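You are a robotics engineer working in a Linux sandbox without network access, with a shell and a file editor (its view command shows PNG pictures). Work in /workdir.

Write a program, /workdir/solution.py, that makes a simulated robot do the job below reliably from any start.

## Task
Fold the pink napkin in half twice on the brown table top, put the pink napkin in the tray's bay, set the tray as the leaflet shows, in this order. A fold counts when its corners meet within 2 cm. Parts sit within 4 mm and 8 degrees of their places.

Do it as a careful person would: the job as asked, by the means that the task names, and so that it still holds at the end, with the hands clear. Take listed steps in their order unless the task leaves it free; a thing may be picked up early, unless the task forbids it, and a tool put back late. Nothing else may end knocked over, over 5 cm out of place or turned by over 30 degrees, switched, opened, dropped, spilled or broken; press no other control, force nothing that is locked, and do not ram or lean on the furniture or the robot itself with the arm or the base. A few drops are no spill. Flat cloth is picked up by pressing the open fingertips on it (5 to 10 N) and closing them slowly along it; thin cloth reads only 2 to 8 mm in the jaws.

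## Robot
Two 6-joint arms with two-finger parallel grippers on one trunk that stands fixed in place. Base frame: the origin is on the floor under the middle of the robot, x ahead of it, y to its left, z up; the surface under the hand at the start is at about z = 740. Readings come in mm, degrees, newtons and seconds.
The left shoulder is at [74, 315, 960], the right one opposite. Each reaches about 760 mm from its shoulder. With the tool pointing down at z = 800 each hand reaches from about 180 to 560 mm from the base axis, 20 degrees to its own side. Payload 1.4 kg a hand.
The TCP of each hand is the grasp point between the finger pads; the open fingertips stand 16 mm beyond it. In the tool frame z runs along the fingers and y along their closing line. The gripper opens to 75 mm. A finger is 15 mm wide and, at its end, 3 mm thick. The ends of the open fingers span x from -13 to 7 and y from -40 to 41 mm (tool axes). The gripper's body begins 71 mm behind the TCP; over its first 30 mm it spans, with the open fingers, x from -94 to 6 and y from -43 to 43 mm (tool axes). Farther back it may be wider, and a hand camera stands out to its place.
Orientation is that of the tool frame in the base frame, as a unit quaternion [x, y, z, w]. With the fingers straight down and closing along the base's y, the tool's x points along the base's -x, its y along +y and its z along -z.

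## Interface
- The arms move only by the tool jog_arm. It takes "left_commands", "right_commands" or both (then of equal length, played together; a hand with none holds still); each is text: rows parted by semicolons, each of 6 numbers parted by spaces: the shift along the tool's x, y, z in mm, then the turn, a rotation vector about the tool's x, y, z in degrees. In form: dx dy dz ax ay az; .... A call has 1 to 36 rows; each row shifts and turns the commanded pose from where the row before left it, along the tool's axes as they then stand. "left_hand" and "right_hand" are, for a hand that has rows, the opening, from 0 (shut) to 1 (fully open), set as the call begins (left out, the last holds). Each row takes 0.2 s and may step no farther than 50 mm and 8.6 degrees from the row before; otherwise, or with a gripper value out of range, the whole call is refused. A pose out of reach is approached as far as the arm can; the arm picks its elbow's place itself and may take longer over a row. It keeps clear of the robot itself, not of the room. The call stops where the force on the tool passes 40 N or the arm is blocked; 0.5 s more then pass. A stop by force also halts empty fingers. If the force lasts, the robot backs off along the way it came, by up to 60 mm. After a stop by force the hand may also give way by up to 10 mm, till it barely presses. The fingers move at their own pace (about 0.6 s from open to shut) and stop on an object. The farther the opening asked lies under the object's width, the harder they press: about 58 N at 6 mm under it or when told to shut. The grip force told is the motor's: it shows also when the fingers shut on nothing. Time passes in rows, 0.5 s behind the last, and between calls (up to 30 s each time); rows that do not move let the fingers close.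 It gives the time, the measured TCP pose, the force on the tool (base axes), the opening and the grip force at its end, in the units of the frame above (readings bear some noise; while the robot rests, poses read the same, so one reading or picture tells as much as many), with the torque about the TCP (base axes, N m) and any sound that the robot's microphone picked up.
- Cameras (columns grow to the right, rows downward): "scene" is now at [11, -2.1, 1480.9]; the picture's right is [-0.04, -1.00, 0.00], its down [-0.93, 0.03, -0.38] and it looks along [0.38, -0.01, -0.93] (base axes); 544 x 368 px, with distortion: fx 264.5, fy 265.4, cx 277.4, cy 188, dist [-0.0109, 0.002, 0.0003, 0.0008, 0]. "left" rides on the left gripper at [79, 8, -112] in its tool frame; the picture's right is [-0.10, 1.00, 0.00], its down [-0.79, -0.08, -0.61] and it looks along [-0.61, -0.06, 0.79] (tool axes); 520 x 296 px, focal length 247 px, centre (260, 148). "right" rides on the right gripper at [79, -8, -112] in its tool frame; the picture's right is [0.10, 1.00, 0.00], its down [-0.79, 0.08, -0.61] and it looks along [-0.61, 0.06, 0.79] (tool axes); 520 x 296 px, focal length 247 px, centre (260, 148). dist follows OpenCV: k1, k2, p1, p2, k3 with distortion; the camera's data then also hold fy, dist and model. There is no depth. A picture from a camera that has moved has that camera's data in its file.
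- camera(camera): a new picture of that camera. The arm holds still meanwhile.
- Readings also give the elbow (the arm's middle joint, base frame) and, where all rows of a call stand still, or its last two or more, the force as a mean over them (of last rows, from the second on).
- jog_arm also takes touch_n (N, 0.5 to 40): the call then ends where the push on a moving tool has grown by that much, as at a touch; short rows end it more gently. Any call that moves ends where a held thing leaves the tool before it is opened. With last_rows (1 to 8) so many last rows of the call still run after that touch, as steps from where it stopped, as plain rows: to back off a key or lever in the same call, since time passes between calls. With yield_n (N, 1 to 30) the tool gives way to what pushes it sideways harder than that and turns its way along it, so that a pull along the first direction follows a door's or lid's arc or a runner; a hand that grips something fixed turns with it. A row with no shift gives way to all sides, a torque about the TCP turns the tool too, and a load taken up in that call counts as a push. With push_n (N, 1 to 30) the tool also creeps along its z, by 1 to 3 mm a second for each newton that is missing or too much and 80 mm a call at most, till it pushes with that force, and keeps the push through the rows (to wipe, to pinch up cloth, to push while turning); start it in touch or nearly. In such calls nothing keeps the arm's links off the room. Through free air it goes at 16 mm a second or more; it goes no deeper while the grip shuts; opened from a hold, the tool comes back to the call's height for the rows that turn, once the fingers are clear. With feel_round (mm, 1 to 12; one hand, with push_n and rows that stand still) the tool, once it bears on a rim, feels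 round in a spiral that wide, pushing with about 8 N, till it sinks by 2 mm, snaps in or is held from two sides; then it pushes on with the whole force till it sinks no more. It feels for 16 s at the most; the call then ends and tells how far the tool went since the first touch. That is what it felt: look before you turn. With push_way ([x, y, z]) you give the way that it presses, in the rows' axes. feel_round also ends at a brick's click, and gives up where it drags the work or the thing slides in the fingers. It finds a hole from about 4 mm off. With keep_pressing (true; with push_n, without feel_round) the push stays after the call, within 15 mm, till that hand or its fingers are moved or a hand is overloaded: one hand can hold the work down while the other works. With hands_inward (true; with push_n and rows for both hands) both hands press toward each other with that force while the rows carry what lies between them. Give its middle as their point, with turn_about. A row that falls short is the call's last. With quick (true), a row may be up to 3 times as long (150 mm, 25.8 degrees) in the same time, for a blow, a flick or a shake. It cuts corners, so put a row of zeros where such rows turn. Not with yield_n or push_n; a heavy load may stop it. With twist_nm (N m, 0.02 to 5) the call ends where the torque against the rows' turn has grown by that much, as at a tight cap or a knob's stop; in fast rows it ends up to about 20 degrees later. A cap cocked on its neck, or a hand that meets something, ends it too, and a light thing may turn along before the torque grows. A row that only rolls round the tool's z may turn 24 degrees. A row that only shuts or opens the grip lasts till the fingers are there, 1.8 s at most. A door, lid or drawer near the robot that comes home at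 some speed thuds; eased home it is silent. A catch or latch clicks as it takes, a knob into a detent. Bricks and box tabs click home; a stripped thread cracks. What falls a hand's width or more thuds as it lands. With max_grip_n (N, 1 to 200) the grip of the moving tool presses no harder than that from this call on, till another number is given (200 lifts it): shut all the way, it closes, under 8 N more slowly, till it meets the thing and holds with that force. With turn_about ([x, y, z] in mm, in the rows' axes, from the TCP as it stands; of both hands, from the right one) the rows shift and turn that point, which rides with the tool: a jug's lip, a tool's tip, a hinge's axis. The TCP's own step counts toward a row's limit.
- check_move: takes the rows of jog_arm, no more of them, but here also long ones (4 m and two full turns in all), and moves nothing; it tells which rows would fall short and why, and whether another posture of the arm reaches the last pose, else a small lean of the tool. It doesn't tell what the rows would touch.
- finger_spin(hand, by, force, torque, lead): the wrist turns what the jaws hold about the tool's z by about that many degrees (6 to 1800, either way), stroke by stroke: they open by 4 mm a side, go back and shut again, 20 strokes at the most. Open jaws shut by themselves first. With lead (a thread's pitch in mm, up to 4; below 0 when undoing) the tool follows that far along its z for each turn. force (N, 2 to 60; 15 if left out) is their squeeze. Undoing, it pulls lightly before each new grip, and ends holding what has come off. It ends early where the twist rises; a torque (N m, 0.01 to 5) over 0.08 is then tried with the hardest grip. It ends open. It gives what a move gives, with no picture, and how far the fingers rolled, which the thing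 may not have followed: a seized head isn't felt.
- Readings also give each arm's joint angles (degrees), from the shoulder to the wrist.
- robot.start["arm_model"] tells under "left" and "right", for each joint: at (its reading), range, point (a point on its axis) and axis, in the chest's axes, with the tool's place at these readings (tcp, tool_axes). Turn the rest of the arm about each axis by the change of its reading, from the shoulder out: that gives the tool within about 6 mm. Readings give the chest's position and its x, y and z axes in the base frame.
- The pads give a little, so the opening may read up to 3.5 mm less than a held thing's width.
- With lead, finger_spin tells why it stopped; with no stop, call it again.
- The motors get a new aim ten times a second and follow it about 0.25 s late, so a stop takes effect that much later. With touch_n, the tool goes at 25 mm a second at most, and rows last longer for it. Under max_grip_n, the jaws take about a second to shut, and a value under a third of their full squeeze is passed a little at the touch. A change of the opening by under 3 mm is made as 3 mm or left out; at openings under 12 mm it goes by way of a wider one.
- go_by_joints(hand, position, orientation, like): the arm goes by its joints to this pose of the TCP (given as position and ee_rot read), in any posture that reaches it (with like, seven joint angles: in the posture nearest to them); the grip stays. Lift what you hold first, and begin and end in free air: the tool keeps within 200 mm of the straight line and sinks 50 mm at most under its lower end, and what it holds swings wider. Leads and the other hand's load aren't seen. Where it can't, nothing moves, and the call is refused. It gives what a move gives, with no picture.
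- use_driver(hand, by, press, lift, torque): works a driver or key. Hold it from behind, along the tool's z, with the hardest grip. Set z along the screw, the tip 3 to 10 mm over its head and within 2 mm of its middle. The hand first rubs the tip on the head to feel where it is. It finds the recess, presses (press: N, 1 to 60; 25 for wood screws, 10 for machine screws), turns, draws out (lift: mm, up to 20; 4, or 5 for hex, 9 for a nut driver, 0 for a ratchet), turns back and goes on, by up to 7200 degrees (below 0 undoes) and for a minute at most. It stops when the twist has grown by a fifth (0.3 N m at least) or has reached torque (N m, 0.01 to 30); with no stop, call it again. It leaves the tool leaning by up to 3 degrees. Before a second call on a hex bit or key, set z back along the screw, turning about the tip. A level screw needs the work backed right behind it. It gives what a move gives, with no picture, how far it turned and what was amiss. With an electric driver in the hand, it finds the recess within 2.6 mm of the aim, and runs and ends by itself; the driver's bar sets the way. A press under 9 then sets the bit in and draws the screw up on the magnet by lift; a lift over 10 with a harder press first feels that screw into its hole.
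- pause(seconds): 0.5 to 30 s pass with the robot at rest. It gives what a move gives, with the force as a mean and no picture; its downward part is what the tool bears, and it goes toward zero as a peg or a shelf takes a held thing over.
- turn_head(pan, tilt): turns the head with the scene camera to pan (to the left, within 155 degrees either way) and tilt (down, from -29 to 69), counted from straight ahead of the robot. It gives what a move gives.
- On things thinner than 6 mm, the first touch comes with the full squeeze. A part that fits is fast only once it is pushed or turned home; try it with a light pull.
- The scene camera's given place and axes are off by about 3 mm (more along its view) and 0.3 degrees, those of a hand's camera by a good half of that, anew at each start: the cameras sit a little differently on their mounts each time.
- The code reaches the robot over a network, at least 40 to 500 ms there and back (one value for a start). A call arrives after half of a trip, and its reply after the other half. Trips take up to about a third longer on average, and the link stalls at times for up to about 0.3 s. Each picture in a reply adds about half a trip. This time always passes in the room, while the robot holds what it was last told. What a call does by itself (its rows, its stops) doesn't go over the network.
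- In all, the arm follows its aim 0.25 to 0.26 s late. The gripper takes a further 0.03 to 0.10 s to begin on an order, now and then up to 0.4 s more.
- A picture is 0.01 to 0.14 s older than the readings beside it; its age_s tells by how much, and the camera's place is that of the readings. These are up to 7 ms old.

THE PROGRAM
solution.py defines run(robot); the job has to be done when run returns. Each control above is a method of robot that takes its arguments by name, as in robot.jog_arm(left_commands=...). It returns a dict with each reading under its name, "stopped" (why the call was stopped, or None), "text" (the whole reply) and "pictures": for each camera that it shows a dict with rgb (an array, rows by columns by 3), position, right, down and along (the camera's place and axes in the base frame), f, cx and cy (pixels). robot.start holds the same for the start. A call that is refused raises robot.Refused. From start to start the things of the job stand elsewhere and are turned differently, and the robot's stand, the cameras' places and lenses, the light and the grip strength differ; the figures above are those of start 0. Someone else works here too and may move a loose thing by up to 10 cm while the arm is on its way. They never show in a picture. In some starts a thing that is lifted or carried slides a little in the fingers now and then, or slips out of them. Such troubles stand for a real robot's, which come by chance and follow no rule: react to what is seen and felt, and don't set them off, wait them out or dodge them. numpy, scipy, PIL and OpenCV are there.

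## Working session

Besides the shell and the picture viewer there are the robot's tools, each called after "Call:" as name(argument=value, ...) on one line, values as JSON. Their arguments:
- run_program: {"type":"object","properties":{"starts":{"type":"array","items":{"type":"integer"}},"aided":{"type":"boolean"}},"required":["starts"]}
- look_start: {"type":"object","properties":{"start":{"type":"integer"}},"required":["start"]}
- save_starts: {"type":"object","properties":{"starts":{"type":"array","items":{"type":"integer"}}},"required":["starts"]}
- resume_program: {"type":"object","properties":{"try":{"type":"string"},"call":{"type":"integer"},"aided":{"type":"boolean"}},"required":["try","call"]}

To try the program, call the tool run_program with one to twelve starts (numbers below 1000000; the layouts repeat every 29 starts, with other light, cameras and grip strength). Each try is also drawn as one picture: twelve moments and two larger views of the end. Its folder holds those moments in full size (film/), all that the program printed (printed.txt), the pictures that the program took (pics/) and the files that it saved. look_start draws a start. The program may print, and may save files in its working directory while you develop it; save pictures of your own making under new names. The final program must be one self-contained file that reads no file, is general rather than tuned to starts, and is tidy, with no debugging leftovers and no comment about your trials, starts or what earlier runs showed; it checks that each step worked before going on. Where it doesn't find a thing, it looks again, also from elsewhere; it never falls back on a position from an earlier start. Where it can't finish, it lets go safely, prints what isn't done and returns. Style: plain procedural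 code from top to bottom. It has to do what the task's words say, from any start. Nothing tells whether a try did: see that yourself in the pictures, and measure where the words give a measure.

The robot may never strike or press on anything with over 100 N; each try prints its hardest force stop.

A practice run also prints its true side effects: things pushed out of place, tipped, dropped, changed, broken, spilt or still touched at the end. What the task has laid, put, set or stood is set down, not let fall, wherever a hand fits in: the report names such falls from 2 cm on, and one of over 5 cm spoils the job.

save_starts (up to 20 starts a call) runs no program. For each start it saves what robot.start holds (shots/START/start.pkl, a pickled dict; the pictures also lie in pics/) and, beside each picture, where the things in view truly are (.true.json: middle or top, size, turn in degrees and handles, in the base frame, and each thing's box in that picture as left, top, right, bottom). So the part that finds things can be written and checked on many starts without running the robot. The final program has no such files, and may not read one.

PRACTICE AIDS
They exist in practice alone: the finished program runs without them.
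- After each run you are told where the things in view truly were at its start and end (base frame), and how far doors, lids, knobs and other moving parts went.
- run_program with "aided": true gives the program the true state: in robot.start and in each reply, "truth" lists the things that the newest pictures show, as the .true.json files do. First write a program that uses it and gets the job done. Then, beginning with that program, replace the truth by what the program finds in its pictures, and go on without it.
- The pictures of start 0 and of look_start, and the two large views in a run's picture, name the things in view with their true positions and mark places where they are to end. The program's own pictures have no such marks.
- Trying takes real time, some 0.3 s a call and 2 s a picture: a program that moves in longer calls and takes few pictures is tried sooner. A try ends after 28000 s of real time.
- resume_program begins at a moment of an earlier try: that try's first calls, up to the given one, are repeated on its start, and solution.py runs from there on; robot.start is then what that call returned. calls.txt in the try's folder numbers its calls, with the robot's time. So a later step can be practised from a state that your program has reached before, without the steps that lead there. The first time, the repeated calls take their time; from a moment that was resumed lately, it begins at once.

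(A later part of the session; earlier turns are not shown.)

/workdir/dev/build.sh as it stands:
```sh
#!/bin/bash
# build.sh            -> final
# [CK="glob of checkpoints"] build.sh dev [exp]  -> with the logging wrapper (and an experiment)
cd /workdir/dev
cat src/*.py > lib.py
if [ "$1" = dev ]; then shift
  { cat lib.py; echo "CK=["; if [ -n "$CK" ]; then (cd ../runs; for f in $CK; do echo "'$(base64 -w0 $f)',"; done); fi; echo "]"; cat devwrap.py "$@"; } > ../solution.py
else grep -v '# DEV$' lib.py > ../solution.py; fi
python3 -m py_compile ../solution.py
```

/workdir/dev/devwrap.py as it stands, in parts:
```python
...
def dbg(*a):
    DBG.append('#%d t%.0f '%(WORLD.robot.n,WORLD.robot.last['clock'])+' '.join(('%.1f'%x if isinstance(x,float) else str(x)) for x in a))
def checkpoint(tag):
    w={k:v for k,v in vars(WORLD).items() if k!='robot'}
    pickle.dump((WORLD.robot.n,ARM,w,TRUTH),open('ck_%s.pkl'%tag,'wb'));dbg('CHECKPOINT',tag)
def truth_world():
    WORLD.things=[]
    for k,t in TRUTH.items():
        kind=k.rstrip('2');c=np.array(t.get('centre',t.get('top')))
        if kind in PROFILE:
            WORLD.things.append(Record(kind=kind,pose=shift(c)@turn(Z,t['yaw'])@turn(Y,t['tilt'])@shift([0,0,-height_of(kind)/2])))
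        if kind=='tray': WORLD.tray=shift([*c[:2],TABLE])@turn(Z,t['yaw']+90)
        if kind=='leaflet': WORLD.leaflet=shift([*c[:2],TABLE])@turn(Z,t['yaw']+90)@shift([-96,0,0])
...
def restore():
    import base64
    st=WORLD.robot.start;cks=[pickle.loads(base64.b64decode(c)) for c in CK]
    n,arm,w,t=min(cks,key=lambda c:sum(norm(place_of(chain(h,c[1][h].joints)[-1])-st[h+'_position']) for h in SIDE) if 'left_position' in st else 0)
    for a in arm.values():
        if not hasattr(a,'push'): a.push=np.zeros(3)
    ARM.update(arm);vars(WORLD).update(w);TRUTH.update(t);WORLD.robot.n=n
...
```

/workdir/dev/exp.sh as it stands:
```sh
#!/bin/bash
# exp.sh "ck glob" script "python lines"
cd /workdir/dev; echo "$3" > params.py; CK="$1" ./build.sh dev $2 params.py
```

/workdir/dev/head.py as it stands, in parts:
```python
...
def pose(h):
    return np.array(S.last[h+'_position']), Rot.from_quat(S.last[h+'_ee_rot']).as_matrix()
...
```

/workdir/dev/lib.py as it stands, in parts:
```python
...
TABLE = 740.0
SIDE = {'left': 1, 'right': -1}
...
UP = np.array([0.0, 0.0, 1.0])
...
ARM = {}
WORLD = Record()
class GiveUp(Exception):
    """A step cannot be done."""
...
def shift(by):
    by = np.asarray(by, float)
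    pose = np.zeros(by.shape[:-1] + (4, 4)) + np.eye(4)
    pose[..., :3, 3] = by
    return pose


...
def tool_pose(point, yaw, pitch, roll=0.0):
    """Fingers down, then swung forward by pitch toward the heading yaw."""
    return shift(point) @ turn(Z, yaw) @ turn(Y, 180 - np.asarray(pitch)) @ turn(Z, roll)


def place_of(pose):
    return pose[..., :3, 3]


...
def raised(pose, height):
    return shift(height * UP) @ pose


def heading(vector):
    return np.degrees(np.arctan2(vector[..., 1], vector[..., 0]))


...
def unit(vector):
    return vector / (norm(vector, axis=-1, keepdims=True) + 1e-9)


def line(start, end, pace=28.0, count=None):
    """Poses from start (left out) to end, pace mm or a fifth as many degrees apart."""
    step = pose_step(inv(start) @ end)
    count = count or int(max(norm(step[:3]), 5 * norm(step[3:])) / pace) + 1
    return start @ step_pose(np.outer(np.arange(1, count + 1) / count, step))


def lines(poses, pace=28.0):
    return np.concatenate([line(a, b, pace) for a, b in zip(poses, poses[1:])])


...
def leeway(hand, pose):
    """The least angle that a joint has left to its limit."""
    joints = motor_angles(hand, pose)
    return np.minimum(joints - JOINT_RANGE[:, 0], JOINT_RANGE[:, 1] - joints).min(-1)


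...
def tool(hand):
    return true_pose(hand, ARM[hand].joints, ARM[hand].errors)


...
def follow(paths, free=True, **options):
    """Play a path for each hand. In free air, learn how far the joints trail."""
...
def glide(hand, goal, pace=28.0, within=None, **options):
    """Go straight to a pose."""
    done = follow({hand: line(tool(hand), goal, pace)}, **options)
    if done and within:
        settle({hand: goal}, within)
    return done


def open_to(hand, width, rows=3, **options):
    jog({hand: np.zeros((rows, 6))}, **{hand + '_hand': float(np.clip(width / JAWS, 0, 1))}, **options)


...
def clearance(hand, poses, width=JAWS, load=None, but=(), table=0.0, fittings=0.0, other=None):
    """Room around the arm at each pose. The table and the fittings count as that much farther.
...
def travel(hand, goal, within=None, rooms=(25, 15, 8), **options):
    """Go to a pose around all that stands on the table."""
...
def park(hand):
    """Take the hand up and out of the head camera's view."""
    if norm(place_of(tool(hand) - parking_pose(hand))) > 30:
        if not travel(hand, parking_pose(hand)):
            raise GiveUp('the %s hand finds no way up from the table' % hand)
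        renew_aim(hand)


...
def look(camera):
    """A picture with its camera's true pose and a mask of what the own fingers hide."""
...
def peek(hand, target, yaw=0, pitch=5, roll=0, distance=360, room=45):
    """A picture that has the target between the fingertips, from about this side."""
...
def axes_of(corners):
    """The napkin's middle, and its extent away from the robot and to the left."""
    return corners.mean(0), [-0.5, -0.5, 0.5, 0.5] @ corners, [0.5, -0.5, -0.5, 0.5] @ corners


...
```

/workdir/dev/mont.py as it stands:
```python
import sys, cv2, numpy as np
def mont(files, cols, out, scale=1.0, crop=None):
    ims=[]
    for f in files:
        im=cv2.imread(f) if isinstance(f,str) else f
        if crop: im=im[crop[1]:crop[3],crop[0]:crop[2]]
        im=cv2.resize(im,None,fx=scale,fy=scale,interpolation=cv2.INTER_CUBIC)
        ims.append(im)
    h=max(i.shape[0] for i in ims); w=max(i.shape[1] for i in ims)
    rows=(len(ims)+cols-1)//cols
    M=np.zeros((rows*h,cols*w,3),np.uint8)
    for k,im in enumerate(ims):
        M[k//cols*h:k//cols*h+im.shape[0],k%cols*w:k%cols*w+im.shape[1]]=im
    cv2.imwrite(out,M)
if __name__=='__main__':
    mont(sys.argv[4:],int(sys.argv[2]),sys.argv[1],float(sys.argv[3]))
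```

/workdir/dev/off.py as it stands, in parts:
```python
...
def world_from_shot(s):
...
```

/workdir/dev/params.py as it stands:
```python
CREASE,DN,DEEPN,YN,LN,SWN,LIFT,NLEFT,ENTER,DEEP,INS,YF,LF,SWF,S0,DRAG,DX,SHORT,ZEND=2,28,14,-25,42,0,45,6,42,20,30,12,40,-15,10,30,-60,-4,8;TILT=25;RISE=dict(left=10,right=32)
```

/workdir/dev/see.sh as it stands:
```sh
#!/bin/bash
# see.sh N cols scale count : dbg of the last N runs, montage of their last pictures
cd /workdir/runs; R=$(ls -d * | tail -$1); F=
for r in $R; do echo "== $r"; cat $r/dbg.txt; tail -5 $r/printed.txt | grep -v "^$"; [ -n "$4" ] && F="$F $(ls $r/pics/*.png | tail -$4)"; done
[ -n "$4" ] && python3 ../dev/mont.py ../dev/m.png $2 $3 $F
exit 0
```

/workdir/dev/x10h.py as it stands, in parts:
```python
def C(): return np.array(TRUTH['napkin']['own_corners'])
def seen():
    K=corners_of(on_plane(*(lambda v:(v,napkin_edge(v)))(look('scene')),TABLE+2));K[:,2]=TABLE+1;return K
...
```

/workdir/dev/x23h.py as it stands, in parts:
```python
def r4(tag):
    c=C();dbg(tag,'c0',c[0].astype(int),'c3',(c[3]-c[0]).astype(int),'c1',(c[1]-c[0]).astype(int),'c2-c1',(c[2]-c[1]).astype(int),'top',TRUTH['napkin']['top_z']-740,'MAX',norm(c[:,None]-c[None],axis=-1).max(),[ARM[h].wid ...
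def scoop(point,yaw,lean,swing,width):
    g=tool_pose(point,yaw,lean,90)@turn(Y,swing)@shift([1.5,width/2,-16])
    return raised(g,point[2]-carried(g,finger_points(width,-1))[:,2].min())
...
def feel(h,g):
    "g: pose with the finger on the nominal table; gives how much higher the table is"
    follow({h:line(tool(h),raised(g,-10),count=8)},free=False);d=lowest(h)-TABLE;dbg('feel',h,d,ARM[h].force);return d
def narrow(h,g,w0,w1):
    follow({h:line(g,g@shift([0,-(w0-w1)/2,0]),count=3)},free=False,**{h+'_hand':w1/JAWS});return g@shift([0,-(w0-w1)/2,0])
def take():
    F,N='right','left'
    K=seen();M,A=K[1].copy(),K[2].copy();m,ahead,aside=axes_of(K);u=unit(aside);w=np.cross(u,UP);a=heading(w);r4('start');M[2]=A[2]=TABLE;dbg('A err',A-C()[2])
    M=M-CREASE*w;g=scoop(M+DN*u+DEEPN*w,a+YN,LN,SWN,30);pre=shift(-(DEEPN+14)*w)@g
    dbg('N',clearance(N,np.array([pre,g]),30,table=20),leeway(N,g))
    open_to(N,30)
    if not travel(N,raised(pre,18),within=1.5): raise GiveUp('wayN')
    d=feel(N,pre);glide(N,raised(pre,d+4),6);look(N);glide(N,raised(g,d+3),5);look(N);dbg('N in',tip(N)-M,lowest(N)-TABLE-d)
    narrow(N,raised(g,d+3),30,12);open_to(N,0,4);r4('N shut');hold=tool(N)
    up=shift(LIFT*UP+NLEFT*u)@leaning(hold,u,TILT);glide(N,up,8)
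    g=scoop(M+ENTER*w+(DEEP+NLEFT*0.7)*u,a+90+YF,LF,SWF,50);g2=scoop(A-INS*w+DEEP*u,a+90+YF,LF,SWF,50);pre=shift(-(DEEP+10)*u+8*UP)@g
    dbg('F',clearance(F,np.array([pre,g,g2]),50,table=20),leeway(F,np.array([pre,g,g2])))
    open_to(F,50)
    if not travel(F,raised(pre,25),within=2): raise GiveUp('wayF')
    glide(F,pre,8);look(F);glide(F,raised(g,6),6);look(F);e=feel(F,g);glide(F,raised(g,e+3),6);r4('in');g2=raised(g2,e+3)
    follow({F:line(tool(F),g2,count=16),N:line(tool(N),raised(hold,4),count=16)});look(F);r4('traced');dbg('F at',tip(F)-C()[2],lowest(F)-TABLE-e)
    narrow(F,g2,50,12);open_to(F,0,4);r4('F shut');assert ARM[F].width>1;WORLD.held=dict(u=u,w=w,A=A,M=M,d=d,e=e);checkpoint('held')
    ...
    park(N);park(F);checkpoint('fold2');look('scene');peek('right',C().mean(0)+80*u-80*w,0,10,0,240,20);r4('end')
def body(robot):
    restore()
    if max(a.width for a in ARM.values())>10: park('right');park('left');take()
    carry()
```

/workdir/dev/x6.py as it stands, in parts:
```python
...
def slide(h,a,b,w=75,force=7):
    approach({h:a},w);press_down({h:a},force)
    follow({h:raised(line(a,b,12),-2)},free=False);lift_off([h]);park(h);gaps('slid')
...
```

Call:
resume_program(try="030_start21", call=70, aided=true)

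```text
start 21: the program ran to its end; ended at 201 s after 28 calls; force stops 0; side effects: none; picture: runs/051_start21/film.png
truly, at the start (base frame, mm): pink napkin middle [533.0, -9.0, 740.0], its own corners [[370.0, 162.0, 741.0], [365.0, -162.0, 741.0], [687.0, -172.0, 743.0], [693.0, 150.0, 741.0]], 100% lying open; brown table top top [690.0, 0.0, 740.0], turned -90.0 degrees; tray's bay top [465.0, -325.0, 748.0], turned -90.0 degrees; toasting flute middle [594.0, 264.0, 799.0], turned -78.0 degrees; copper bottle sleeve middle [510.0, 268.0, 762.0], turned -69.0 degrees; slim vase middle [505.0, 510.0, 782.0], turned -66.0 degrees; toasting flute middle [742.0, 350.0, 799.0], turned -63.0 degrees; small sparkling wine bottle middle [432.0, 391.0, 832.0], turned 82.0 degrees; silk rose middle [397.0, 270.0, 749.0], turned -180.0 degrees; rose block middle [510.0, 385.0, 761.0], turned -90.0 degrees; oak toast tray middle [500.0, -325.0, 754.0], turned -90.0 degrees
truly, at the end (base frame, mm): pink napkin middle [495.0, -7.0, 742.0], its own corners [[567.0, 162.0, 741.0], [575.0, -158.0, 741.0], [574.0, -166.0, 743.0], [568.0, 154.0, 742.0]], 53% lying open; brown table top top [690.0, 0.0, 740.0], turned -90.0 degrees; tray's bay top [465.0, -325.0, 748.0], turned -90.0 degrees; toasting flute middle [594.0, 264.0, 799.0], turned -78.0 degrees; copper bottle sleeve middle [510.0, 268.0, 762.0], turned -69.0 degrees; slim vase middle [505.0, 510.0, 782.0], turned -66.0 degrees; toasting flute middle [742.0, 350.0, 799.0], turned -63.0 degrees; small sparkling wine bottle middle [432.0, 391.0, 832.0], turned 82.0 degrees; silk rose middle [397.0, 270.0, 749.0], turned -180.0 degrees; oak toast tray middle [500.0, -325.0, 754.0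], turned -90.0 degrees; leaflet middle [848.0, 30.0, 873.0], turned -95.0 degrees
Traceback (most recent call last):
  File "solution.py", line 906, in run
    try: (globals().get('body') or _run)(WORLD.robot)
         ~~~~~~~~~~~~~~~~~~~~~~~~~~~~~~~^^^^^^^^^^^^^
  File "solution.py", line 1010, in body
    if max(a.width for a in ARM.values())>10: park('right');park('left');take()
                                                                         ~~~~^^
  File "solution.py", line 989, in take
    narrow(F,g2,50,12);open_to(F,0,4);r4('F shut');assert ARM[F].width>1;WORLD.held=dict(u=u,w=w,A=A,M=M,d=d,e=e);checkpoint('held')
                                                          ^^^^^^^^^^^^^^
AssertionError
```

```bash
cd /workdir/dev; ./see.sh 1 3 0.8 9
```

```text
== 051_start21
#71 t152 start c0 [569 160 741] c3 [ 0 -8  1] c1 [  -4 -322    0] c2-c1 [-2 -9  2] top 16.0 MAX 331.1 [16.1, 16.2]
#71 t152 A err [ 7.1 -1.3 -3. ]
#71 t152 N [20.  17.7] 54.8
#77 t167 feel left 4.4 [-1.2  2.5  3.7]
#81 t170 N in [13.1 26.5 12.1] 5.6
#83 t174 N shut c0 [567 162 741] c3 [ 1 -8  1] c1 [   7 -320    0] c2-c1 [-1 -8  2] top 16.0 MAX 328.1 [0.0, 16.2]
#84 t178 F [3.2 7.2 7.2] [44.9 46.  44.9]
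#93 t192 feel right -0.4 [-0.5 -1.6  6.8]
#94 t194 in c0 [567 162 741] c3 [ 1 -8  1] c1 [   7 -320    0] c2-c1 [-1 -9  2] top 16.0 MAX 329.1 [0.0, 50.2]
#96 t198 traced c0 [567 162 741] c3 [ 1 -8  1] c1 [   8 -320    0] c2-c1 [-1 -8  3] top 16.0 MAX 328.1 [0.0, 50.2]
#96 t198 F at [-33.3  14.3   1.6] 2.6
#98 t201 F shut c0 [567 162 741] c3 [ 1 -8  1] c1 [   8 -320    0] c2-c1 [-1 -8  2] top 16.0 MAX 328.1 [0.0, 0.0]
  File "solution.py", line 989, in take
    narrow(F,g2,50,12);open_to(F,0,4);r4('F shut');assert ARM[F].width>1;WORLD.held=dict(u=u,w=w,A=A,M=M,d=d,e=e);checkpoint('held')
                                                          ^^^^^^^^^^^^^^
AssertionError
```

View /workdir/dev/m.png

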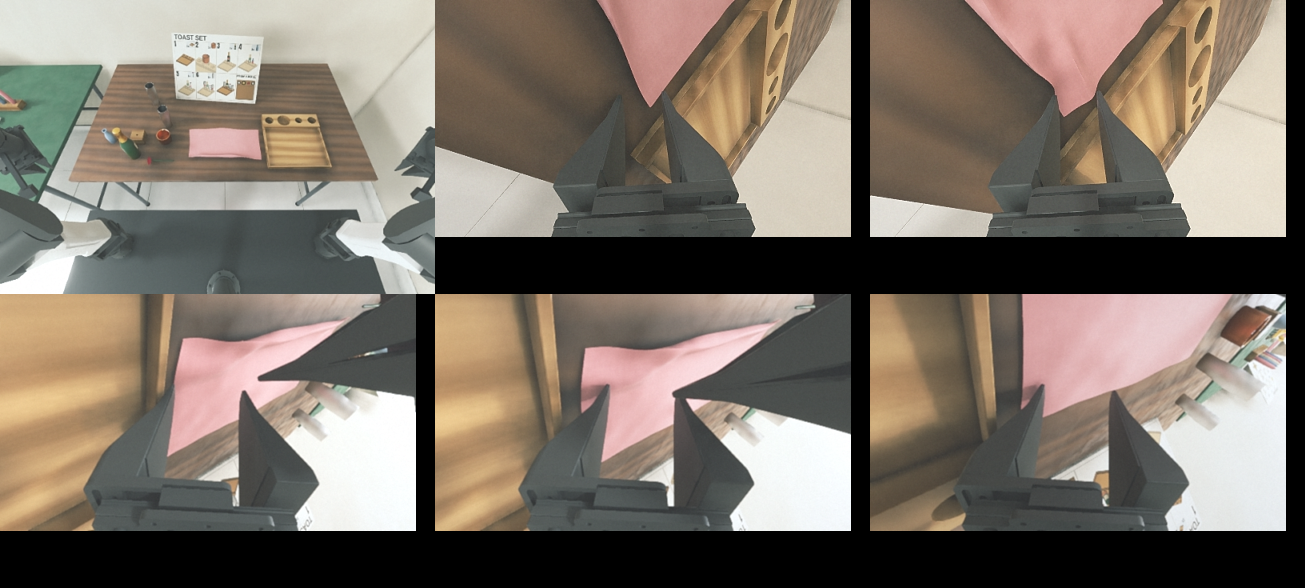

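```bash
cd /workdir/dev; python3 - <<'E'
s=open('x23h.py').read()
s=s.replace("def narrow(","""def slide(h,g,pace=5):
    follow({h:line(tool(h),g,pace)},free=False);aim=g
    for _ in range(3):
        miss=place_of(g-tool(h));miss[2]=min(miss[2],0)
        if norm(miss)<2: break
        aim=shift(0.7*miss)@aim;follow({h:[aim]},free=False)
    dbg('slid',h,place_of(tool(h)-g),place_of(aim-g))
def narrow(""")
s=s.replace("d=feel(N,pre);glide(N,raised(pre,d+4),6);look(N);glide(N,raised(g,d+3),5);look(N);","d=feel(N,pre);slide(N,raised(g,d+HOV));look(N);")
s=s.replace("narrow(N,raised(g,d+3),30,12);open_to(N,0,4);r4('N shut');","narrow(N,raised(g,d+3),30,12);open_to(N,0,4);r4('N shut');assert ARM[N].width>1;")
s=s.replace("glide(F,raised(g,6),6);look(F);e=feel(F,g);glide(F,raised(g,e+3),6);r4('in');g2=raised(g2,e+3)","glide(F,raised(g,3),6);look(F);e=feel(F,g);glide(F,raised(g,e+2),6);r4('in');g2=raised(g2,e+2)")
open('x23h.py','w').write(s)
E
./exp.sh "030*/ck_fold1.pkl" "x10h.py x23h.py" "CREASE,DN,DEEPN,YN,LN,SWN,LIFT,NLEFT,ENTER,DEEP,INS,YF,LF,SWF,S0,DRAG,DX,SHORT,ZEND=2,36,16,-25,42,0,45,0,45,20,30,12,40,-15,10,30,-60,-4,8;TILT=30;RISE=dict(left=10,right=32);HOV=0"
```

```text
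(no output)
```

Call:
resume_program(try="030_start21", call=70, aided=true)

```text
start 21: the program ran to its end; ended at 242 s after 42 calls; force stops 0; side effects: none; picture: runs/052_start21/film.png
truly, at the start (base frame, mm): pink napkin middle [533.0, -9.0, 740.0], its own corners [[370.0, 162.0, 741.0], [365.0, -162.0, 741.0], [687.0, -172.0, 743.0], [693.0, 150.0, 741.0]], 100% lying open; brown table top top [690.0, 0.0, 740.0], turned -90.0 degrees; tray's bay top [465.0, -325.0, 748.0], turned -90.0 degrees; toasting flute middle [594.0, 264.0, 799.0], turned -78.0 degrees; copper bottle sleeve middle [510.0, 268.0, 762.0], turned -69.0 degrees; slim vase middle [505.0, 510.0, 782.0], turned -66.0 degrees; toasting flute middle [742.0, 350.0, 799.0], turned -63.0 degrees; small sparkling wine bottle middle [432.0, 391.0, 832.0], turned 82.0 degrees; silk rose middle [397.0, 270.0, 749.0], turned -180.0 degrees; rose block middle [510.0, 385.0, 761.0], turned -90.0 degrees; oak toast tray middle [500.0, -325.0, 754.0], turned -90.0 degrees
truly, at the end (base frame, mm): pink napkin middle [380.0, -7.0, 748.0], its own corners [[438.0, -95.0, 741.0], [447.0, -87.0, 741.0], [444.0, -97.0, 744.0], [444.0, -52.0, 740.0]], 26% lying open; brown table top top [690.0, 0.0, 740.0], turned -90.0 degrees; tray's bay top [465.0, -325.0, 748.0], turned -90.0 degrees; toasting flute middle [594.0, 264.0, 799.0], turned -78.0 degrees; copper bottle sleeve middle [510.0, 268.0, 762.0], turned -69.0 degrees; slim vase middle [505.0, 510.0, 782.0], turned -66.0 degrees; toasting flute middle [742.0, 350.0, 799.0], turned -63.0 degrees; small sparkling wine bottle middle [432.0, 391.0, 832.0], turned 82.0 degrees; silk rose middle [397.0, 270.0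, 749.0], turned -180.0 degrees; oak toast tray middle [500.0, -325.0, 754.0], turned -90.0 degrees; rose block middle [510.0, 385.0, 761.0], turned -90.0 degrees
```

```bash
cd /workdir/dev; ./see.sh 1 3 0.8 10
```

```text
== 052_start21
#71 t152 start c0 [569 160 741] c3 [ 0 -8  1] c1 [  -4 -322    0] c2-c1 [-2 -9  2] top 16.0 MAX 331.1 [16.1, 16.2]
#71 t152 A err [ 7.1 -1.3 -3. ]
#71 t152 N [20. 20.] 54.2
#74 t163 feel left 4.3 [-3.3  4.   5.7]
#78 t169 slid left [-1.1 -2.1  1.3] [ 1.8  5.8 -2.3]
#79 t169 N in [15.6 33.2  7.6] 1.2
#81 t172 N shut c0 [567 158 741] c3 [ 1 -8  1] c1 [  -7 -324    0] c2-c1 [-1 -7  1] top 29.0 MAX 331.1 [1.9, 16.2]
#82 t177 F [1.3 7.2 7.2] [44.8 45.8 44.9]
#89 t189 feel right -1.6 [-0.7 -3.7  6.5]
#90 t190 in c0 [568 139 741] c3 [ 0 -8  1] c1 [ -36 -321    0] c2-c1 [ 1 -8  1] top 67.0 MAX 330.9 [1.9, 50.2]
#92 t194 traced c0 [566 141 741] c3 [ 1 -9  1] c1 [  -9 -302   22] c2-c1 [-3 -7 10] top 37.0 MAX 310.9 [1.9, 50.2]
#92 t194 F at [-12.2  16.4 -30. ] 1.3
#94 t198 F shut c0 [566 141 741] c3 [ 1 -8  1] c1 [ -18 -300   34] c2-c1 [-3 -6  9] top 44.0 MAX 309.7 [1.9, 2.1]
#94 t198 CHECKPOINT held
#94 t198 room [(np.float64(35.0), np.float64(47.0)), (np.float64(22.0), np.float64(38.0))]
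#96 t204 hang c0 [ 468 -118  795] c3 [-2 -1 13] c1 [  8 -33 301] c2-c1 [-7 -8  6] top 362.0 MAX 309.7 [1.9, 2.0]
#96 t204 room [(np.float64(37.0), np.float64(41.0)), (np.float64(37.0), np.float64(38.0))]
#98 t210 mid c0 [449 -72 741] c3 [-5 18  0] c1 [ 40 102 186] c2-c1 [-4 -7  8] top 195.0 MAX 219.0 [1.9, 2.0]
#98 t210 B err [10.4 -6.4  1. ] [ 15.4 -24.4   1. ] M2 [-143.2   34.9    0. ]
#98 t210 room [(np.float64(-12.0), np.float64(41.0)), (np.float64(35.0), np.float64(48.0))]
#99 t216 laid c0 [439 -95 741] c3 [ 5 43  0] c1 [ 1 27 44] c2-c1 [-2 -7 10] top 55.0 MAX 59.0 [1.9, 2.0]
#103 t220 SHORT ["left hand out of reach, approached as far as the arm can: row 5 (row 5: the arm would meet the robot's body; short by 5.0 mm and 0.0 degrees)"]
#105 t222 free c0 [438 -95 741] c3 [ 6 43 -1] c1 [9 8 0] c2-c1 [-5 -1 27] top 42.0 MAX 45.7 [13.9, 14.0]
#109 t237 CHECKPOINT fold2
#112 t242 end c0 [438 -95 741] c3 [ 6 43 -1] c1 [9 8 0] c2-c1 [ -3 -10   3] top 42.0 MAX 45.2 [13.9, 14.0]
```

View /workdir/dev/m.png

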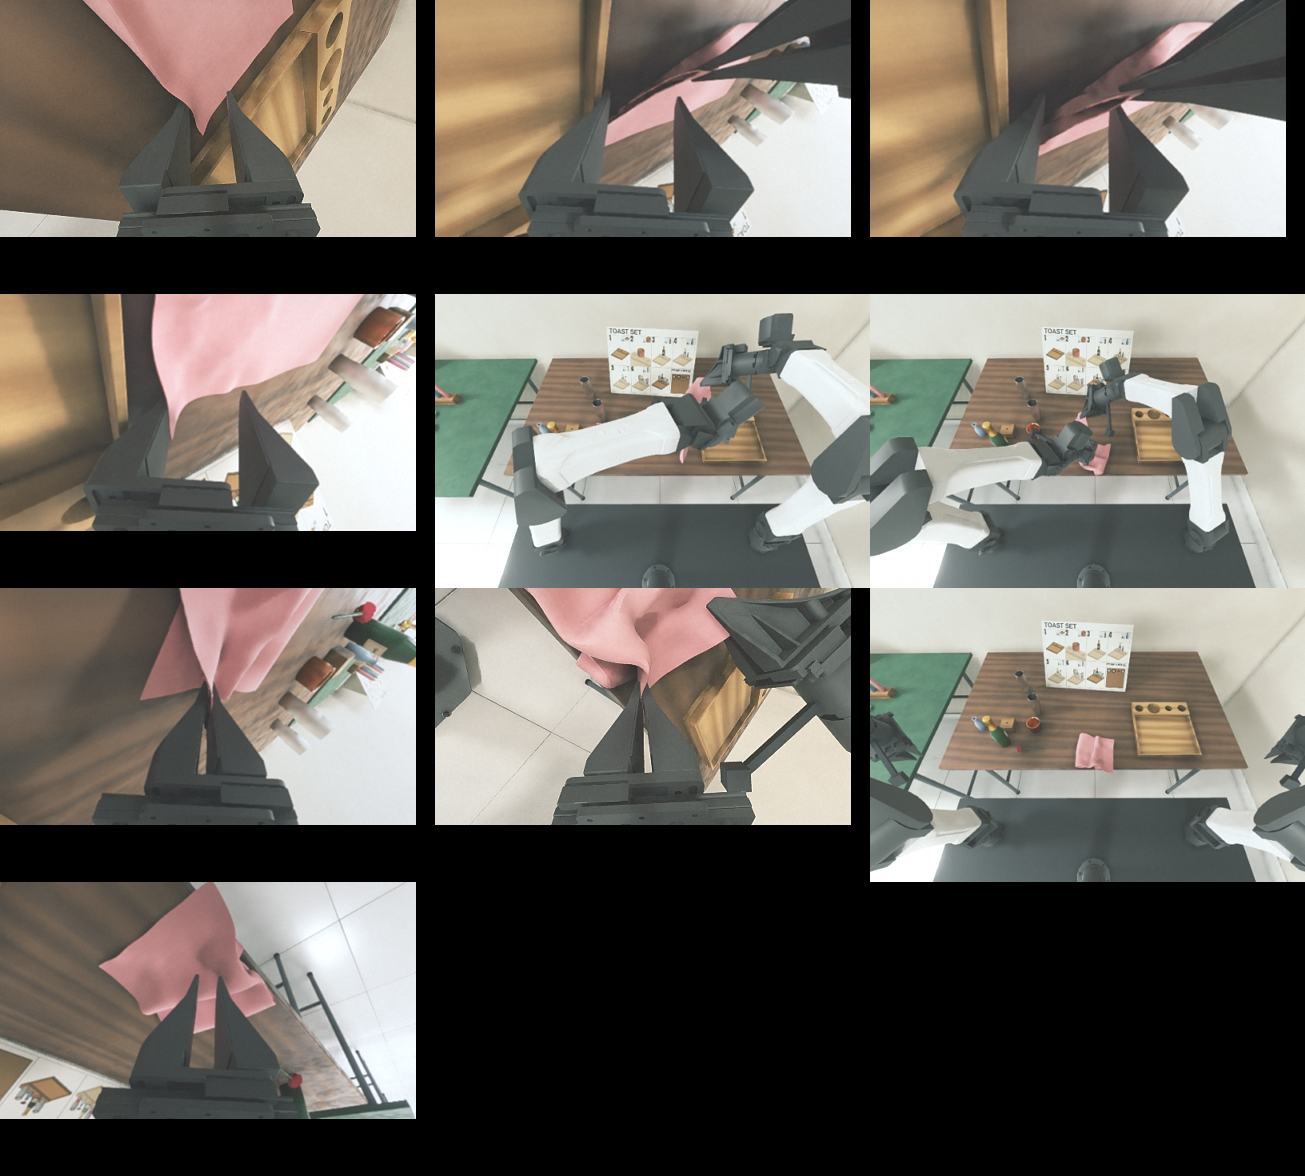

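```bash
cd /workdir/dev; cat > x24.py <<'E'
def r4(tag):
    c=C();r=c-c[0];dbg(tag,'c0',c[0].astype(int),'x',r[:,0].astype(int),'y',r[:,1].astype(int),'z',r[:,2].astype(int),'top',TRUTH['napkin']['top_z']-740,'MAX',norm(c[:,None]-c[None],axis=-1).max(),[ARM[h].width for h in SIDE])
def relay(goal,zfloor,DEEP=20,LN=45,XO=0):
    h='right';K=seen();m,ahead,aside=axes_of(K);u=unit(aside);p=(K[1]+K[2])/2+XO*unit(ahead);p[2]=TABLE;dbg(K[:,:2].ravel())
    g=scoop(p+DEEP*u,heading(u),LN,0,40);pre=shift(-(DEEP+14)*u)@g;open_to(h,40)
    if not travel(h,raised(pre,18),within=1.5): raise GiveUp('way')
    d=feel(h,pre);slide(h,raised(g,d));look(h);narrow(h,raised(g,d+3),40,14);open_to(h,0,4);r4('shut');G=tool(h);p=p+DEEP*u
    def at(q,z): return shift(q-p+z*UP)@G
    q=p if goal is None else goal;H=165+zfloor
    follow({h:lines([G,at(p+10*u,30),at(p+70*u,190),at(q+175*u,200),at(q+175*u,H)],14)});r4('hang');look('scene')
    follow({h:lines([at(q+175*u,H),at(q+15*u,zfloor+12),at(q,zfloor+6)],8)});r4('laid')
    open_to(h,16);follow({h:lines([at(q,zfloor+6),at(q-28*u,zfloor+14),at(q-35*u,zfloor+60)],7)});r4('free');park(h)
    peek(h,C().mean(0)-80*u-[80,0,0],0,10,0,240,20);park(h)
def body(robot):
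    restore();truth_world();park('right');r4('start');relay(None,0);checkpoint('relaid')
    relay(place_of(WORLD.tray@shift([-35,-50,0])),8)
E
sed -i 's/^def body/def body0/' x23h.py; ./exp.sh "049*/ck_fold2.pkl" "x10h.py x23h.py x24.py" ""
```

```text
(no output)
```

Call:
resume_program(try="049_start21", call=130, aided=true)

```text
start 21: the program ran to its end; ended at 356 s after 48 calls; force stops 1, the hardest at 40 N; side effects: none; picture: runs/053_start21/film.png
truly, at the start (base frame, mm): pink napkin middle [533.0, -9.0, 740.0], its own corners [[370.0, 162.0, 741.0], [365.0, -162.0, 741.0], [687.0, -172.0, 743.0], [693.0, 150.0, 741.0]], 100% lying open; brown table top top [690.0, 0.0, 740.0], turned -90.0 degrees; tray's bay top [465.0, -325.0, 748.0], turned -90.0 degrees; toasting flute middle [594.0, 264.0, 799.0], turned -78.0 degrees; copper bottle sleeve middle [510.0, 268.0, 762.0], turned -69.0 degrees; slim vase middle [505.0, 510.0, 782.0], turned -66.0 degrees; toasting flute middle [742.0, 350.0, 799.0], turned -63.0 degrees; small sparkling wine bottle middle [432.0, 391.0, 832.0], turned 82.0 degrees; silk rose middle [397.0, 270.0, 749.0], turned -180.0 degrees; rose block middle [510.0, 385.0, 761.0], turned -90.0 degrees; oak toast tray middle [500.0, -325.0, 754.0], turned -90.0 degrees
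truly, at the end (base frame, mm): pink napkin middle [476.0, 138.0, 749.0], its own corners [[481.0, 181.0, 741.0], [546.0, 213.0, 754.0], [544.0, 207.0, 741.0], [546.0, 205.0, 741.0]], 26% lying open; brown table top top [690.0, 0.0, 740.0], turned -90.0 degrees; tray's bay top [483.0, -323.0, 748.0], turned -91.0 degrees; toasting flute middle [594.0, 264.0, 799.0], turned -78.0 degrees; copper bottle sleeve middle [510.0, 268.0, 762.0], turned -69.0 degrees; slim vase middle [505.0, 510.0, 782.0], turned -66.0 degrees; toasting flute middle [742.0, 350.0, 799.0], turned -63.0 degrees; small sparkling wine bottle middle [432.0, 391.0, 832.0], turned 82.0 degrees; silk rose middle [397.0, 270.0, 749.0], turned -180.0 degrees; rose block middle [510.0, 385.0, 761.0], turned -90.0 degrees; oak toast tray middle [518.0, -324.0, 754.0], turned -91.0 degrees
```

```bash
cd /workdir/dev; ./see.sh 1 4 0.65 8
```

```text
== 053_start21
#130 t244 start c0 [569 153 741] x [ 0  2 -5  0] y [ 0 -3 23 -8] z [0 6 0 0] top 34.0 MAX 31.4 [15.6, 16.1]
#131 t244 [427.  167.9 414.1  24.3 573.6   6.4 565.7 173.7]
#137 t256 feel right 0.0 [-4.4 -2.7  3.8]
#141 t262 slid right [1.1 0.4 0.9] [-3.4 -1.3 -4.7]
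#144 t270 shut c0 [566 174 741] x [ 0  2 -6  1] y [ 0 -5 22 -8] z [0 6 0 0] top 35.0 MAX 30.8 [15.6, 3.5]
#145 t276 hang c0 [490 157 749] x [ 0 21 16  4] y [ 0 31 27  6] z [ 0 17 -8 15] top 175.0 MAX 41.1 [15.6, 3.4]
#147 t283 laid c0 [488 158 741] x [ 0 64 63 63] y [ 0 19 32 12] z [ 0 11  0  0] top 51.0 MAX 70.7 [15.6, 3.5]
#149 t288 free c0 [488 158 741] x [ 0 64 63 63] y [ 0 20 33 12] z [ 0 11  0  0] top 50.0 MAX 71.1 [15.6, 16.5]
#155 t305 CHECKPOINT relaid
#156 t305 [406.7 186.8 428.4  52.2 568.8  29.6 560.9 188.7]
#159 t315 feel right 0.4 [-2.  -1.4  3.4]
#160 t317 slid right [-0.2  0.4  1.4] [0. 0. 0.]
#163 t321 shut c0 [481 181 741] x [ 0 65 63 65] y [ 0 32 26 24] z [ 0 13  0  0] top 49.0 MAX 73.6 [15.6, 0.0]
#165 t330 SHORT ['right hand out of reach, approached as far as the arm can: row 17 (row 17: joint 4 at its end (1 is at the shoulder); short by 8.0 mm and 0.0 degrees)']
#166 t331 hang c0 [481 181 741] x [ 0 65 63 65] y [ 0 32 26 24] z [ 0 13  0  0] top 49.0 MAX 73.6 [15.6, 0.0]
#168 t336 SHORT ['right hand out of reach, approached as far as the arm can: row 20 (row 20: joint 4 at its end (1 is at the shoulder); short by 9.0 mm and 0.0 degrees)']
#169 t337 laid c0 [481 181 741] x [ 0 65 63 65] y [ 0 32 26 24] z [ 0 13  0  0] top 49.0 MAX 73.6 [15.6, 0.0]
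#171 t339 SHORT ['right hand out of reach, approached as far as the arm can: row 1 (row 1: joint 4 at its end (1 is at the shoulder); short by 13.0 mm and 1.0 degrees)']
#172 t340 free c0 [481 181 741] x [ 0 65 63 65] y [ 0 32 26 24] z [ 0 13  0  0] top 49.0 MAX 73.6 [15.6, 16.0]
```

View /workdir/dev/m.png

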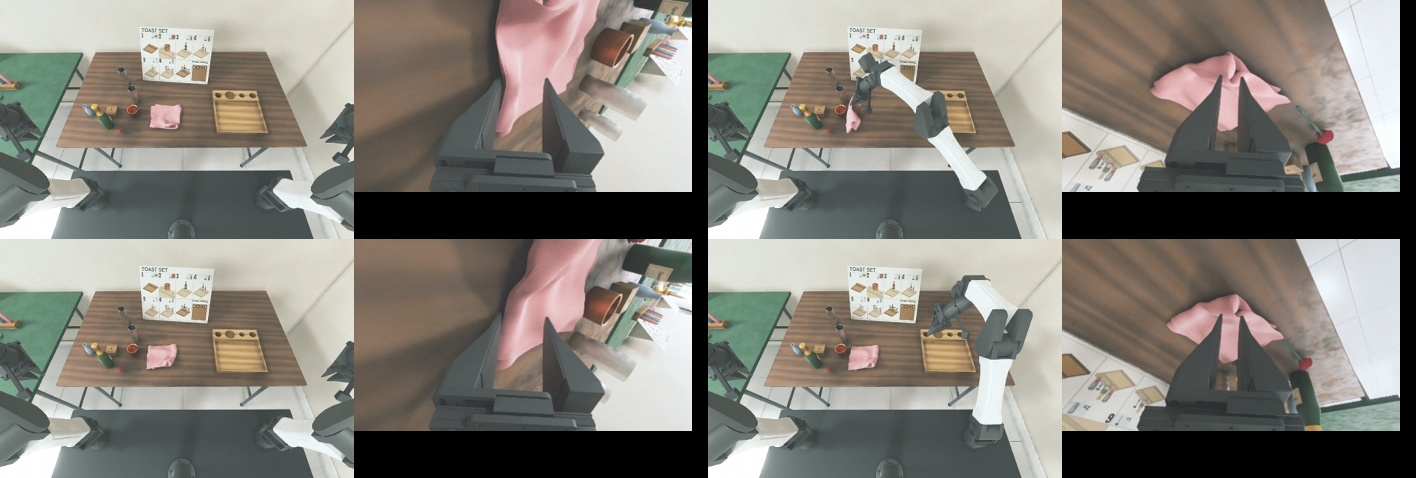

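```bash
cd /workdir/dev; cat > t.py <<'E'
from off import *
world_from_shot(21);WORLD.things=[]
def st(p,yaw,lean,roll): return tool_pose(p,yaw,lean,roll)@shift([1.5,0,-16])
for x,y in ((345,-40),(345,160),(425,-40),(425,160)):
    print('landing',x,y,[(yaw,roll,int(leeway('left',st([x,y,760],yaw,45,roll))),int(clearance('left',st([x,y,760],yaw,45,roll)[None],2)[0])) for yaw in (-20,0,15) for roll in (-60,-75,-90)])
    print('  apex',[(yaw,lean,int(clearance('left',st([x,y-125,850],yaw,lean,0)[None],2)[0])) for yaw in (-20,0) for lean in (45,60,75)])
for x in (300,320,345,380):
    print('grasp',x,[[(yaw,lean,int(clearance('left',st([x+14,y,752],yaw,lean,90)[None],30,table=20)[0])) for yaw in (-25,0) for lean in (35,42)] for y in (-230,-30)])
rows=[]
for s in range(29):
    nap=world_from_shot(s);c=nap.mean(0);g=[(t.kind[:3],int(t.pose[0,3]),int(t.pose[1,3]-c[1]-162)) for t in WORLD.things if t.pose[1,3]-c[1]-162<90]
    print(s,'front',int(WORLD.table_front),'nap',c[:2].astype(int),'yaw',int(heading(nap[3]-nap[0])),'tray',int(WORLD.tray[1,3]+132-c[1]+162),int(heading(WORLD.tray[:3,0])),'leaf',int(WORLD.leaflet[0,3]),g)
E
python3 t.py
```

```text
landing 345 -40 [(-20, -60, 32, 14), (-20, -75, 17, 15), (-20, -90, 1, -99), (0, -60, 6, 14), (0, -75, -9, -99), (0, -90, -25, -99), (15, -60, -16, -99), (15, -75, -32, -99), (15, -90, -49, -99)]
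  apex [(-20, 45, 10), (-20, 60, 6), (-20, 75, 21), (0, 45, 7), (0, 60, 3), (0, 75, 17)]
landing 345 160 [(-20, -60, 10, 14), (-20, -75, 8, 15), (-20, -90, 7, 10), (0, -60, 10, 14), (0, -75, 8, 9), (0, -90, 4, 2), (15, -60, 13, 14), (15, -75, -2, -99), (15, -90, -18, -99)]
  apex [(-20, 45, 10), (-20, 60, 6), (-20, 75, 21), (0, 45, 7), (0, 60, 3), (0, 75, 17)]
landing 425 -40 [(-20, -60, 40, 14), (-20, -75, 25, 15), (-20, -90, 9, 17), (0, -60, 17, 14), (0, -75, 2, 15), (0, -90, -13, -99), (15, -60, -3, -99), (15, -75, -19, -99), (15, -90, -35, -99)]
  apex [(-20, 45, 84), (-20, 60, 74), (-20, 75, 38), (0, 45, 84), (0, 60, 80), (0, 75, 38)]
landing 425 160 [(-20, -60, 28, 14), (-20, -75, 26, 15), (-20, -90, 25, 17), (0, -60, 27, 14), (0, -75, 25, 15), (0, -90, 11, 17), (15, -60, 24, 14), (15, -75, 8, 15), (15, -90, -7, -99)]
  apex [(-20, 45, 90), (-20, 60, 80), (-20, 75, 38), (0, 45, 87), (0, 60, 80), (0, 75, 38)]
grasp 300 [[(-25, 35, -3), (-25, 42, -19), (0, 35, -99), (0, 42, -99)], [(-25, 35, -3), (-25, 42, -19), (0, 35, 4), (0, 42, -12)]]
grasp 320 [[(-25, 35, 9), (-25, 42, 0), (0, 35, -99), (0, 42, -99)], [(-25, 35, 16), (-25, 42, 0), (0, 35, 21), (0, 42, 7)]]
grasp 345 [[(-25, 35, 0), (-25, 42, 2), (0, 35, -99), (0, 42, -99)], [(-25, 35, 21), (-25, 42, 17), (0, 35, 21), (0, 42, 19)]]
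grasp 380 [[(-25, 35, -99), (-25, 42, -12), (0, 35, -99), (0, 42, -99)], [(-25, 35, 21), (-25, 42, 19), (0, 35, 21), (0, 42, 19)]]
0 front 220 nap [420 107] yaw -1 tray -38 0 leaf 609 [('flu', 416, 57), ('vas', 288, 70), ('ros', 233, -54)]
1 front 170 nap [386  -3] yaw -4 tray -27 0 leaf 558 [('sle', 201, 50), ('bot', 278, 56)]
2 front 270 nap [454 -43] yaw 0 tray -37 0 leaf 643 [('flu', 422, 76), ('sle', 312, 66)]
3 front 170 nap [370  57] yaw -1 tray -38 0 leaf 601 [('sle', 239, 48), ('bot', 562, 77), ('ros', 421, -23)]
4 front 320 nap [550  -5] yaw -3 tray -25 0 leaf 744 [('flu', 553, 57)]
5 front 220 nap [386 -51] yaw 1 tray -29 0 leaf 581 [('flu', 586, 52), ('bot', 424, 53)]
6 front 320 nap [561  48] yaw -1 tray -29 0 leaf 749 [('flu', 606, 69), ('bot', 528, 50)]
7 front 270 nap [501 106] yaw 0 tray -37 0 leaf 691 [('flu', 369, 28), ('vas', 565, 39), ('bot', 493, 59)]
8 front 320 nap [525  -6] yaw -3 tray -24 0 leaf 720 [('sle', 343, 62)]
9 front 270 nap [470 -92] yaw -1 tray -38 0 leaf 659 [('flu', 535, 76), ('bot', 621, 85), ('ros', 454, 0)]
10 front 270 nap [470 -92] yaw -1 tray -38 0 leaf 659 [('vas', 486, 37), ('flu', 684, -9), ('ros', 393, 51)]
11 front 220 nap [420  57] yaw -1 tray -38 0 leaf 609 [('flu', 357, 51), ('sle', 250, 71), ('flu', 517, 67)]
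12 front 320 nap [526 -60] yaw 0 tray -20 0 leaf 714 [('flu', 392, 70)]
13 front 270 nap [439 -35] yaw -1 tray -45 0 leaf 626 [('flu', 445, 31), ('vas', 615, 41)]
14 front 320 nap [520 -92] yaw -1 tray -38 0 leaf 709 [('flu', 516, 74), ('bot', 661, 83), ('ros', 373, 29)]
15 front 170 nap [356   8] yaw -1 tray -39 0 leaf 545 [('flu', 456, 48), ('bot', 300, 78)]
16 front 320 nap [520   7] yaw -1 tray -38 0 leaf 709 [('sle', 668, 88), ('flu', 364, 53), ('bot', 758, 89), ('ros', 571, -54)]
17 front 220 nap [420 -92] yaw -1 tray -38 0 leaf 609 [('sle', 349, 85), ('flu', 240, 81), ('ros', 321, -43)]
18 front 320 nap [499   0] yaw 0 tray -30 0 leaf 690 []
19 front 220 nap [ 394 -106] yaw -2 tray -24 0 leaf 586 [('flu', 309, 57), ('sle', 695, 87)]
20 front 270 nap [502  50] yaw 0 tray -31 0 leaf 694 [('vas', 305, 54), ('bot', 657, 46)]
21 front 320 nap [528  -5] yaw -2 tray -25 0 leaf 718 []
22 front 320 nap [520 107] yaw -1 tray -38 0 leaf 709 [('flu', 565, 44), ('ros', 403, -5)]
23 front 220 nap [420 -92] yaw -1 tray -38 0 leaf 609 [('vas', 250, 34), ('flu', 319, 36), ('ros', 460, 37)]
24 front 270 nap [527 -45] yaw -1 tray -35 0 leaf 715 [('sle', 329, 75), ('flu', 423, 67)]
25 front 220 nap [420   7] yaw -1 tray -38 0 leaf 644 [('flu', 325, 66), ('sle', 632, 77), ('vas', 494, 75), ('ros', 486, -67)]
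26 front 220 nap [468 -51] yaw -1 tray -29 0 leaf 657 [('sle', 342, 88), ('flu', 659, 80), ('bot', 444, 86)]
27 front 170 nap [370 -42] yaw -1 tray -38 0 leaf 555 [('sle', 285, 55), ('flu', 597, 72), ('ros', 422, 2)]
28 front 320 nap [520  57] yaw -1 tray -38 0 leaf 709 [('sle', 434, 54), ('flu', 557, 80), ('bot', 672, 84), ('ros', 520, -83)]
```

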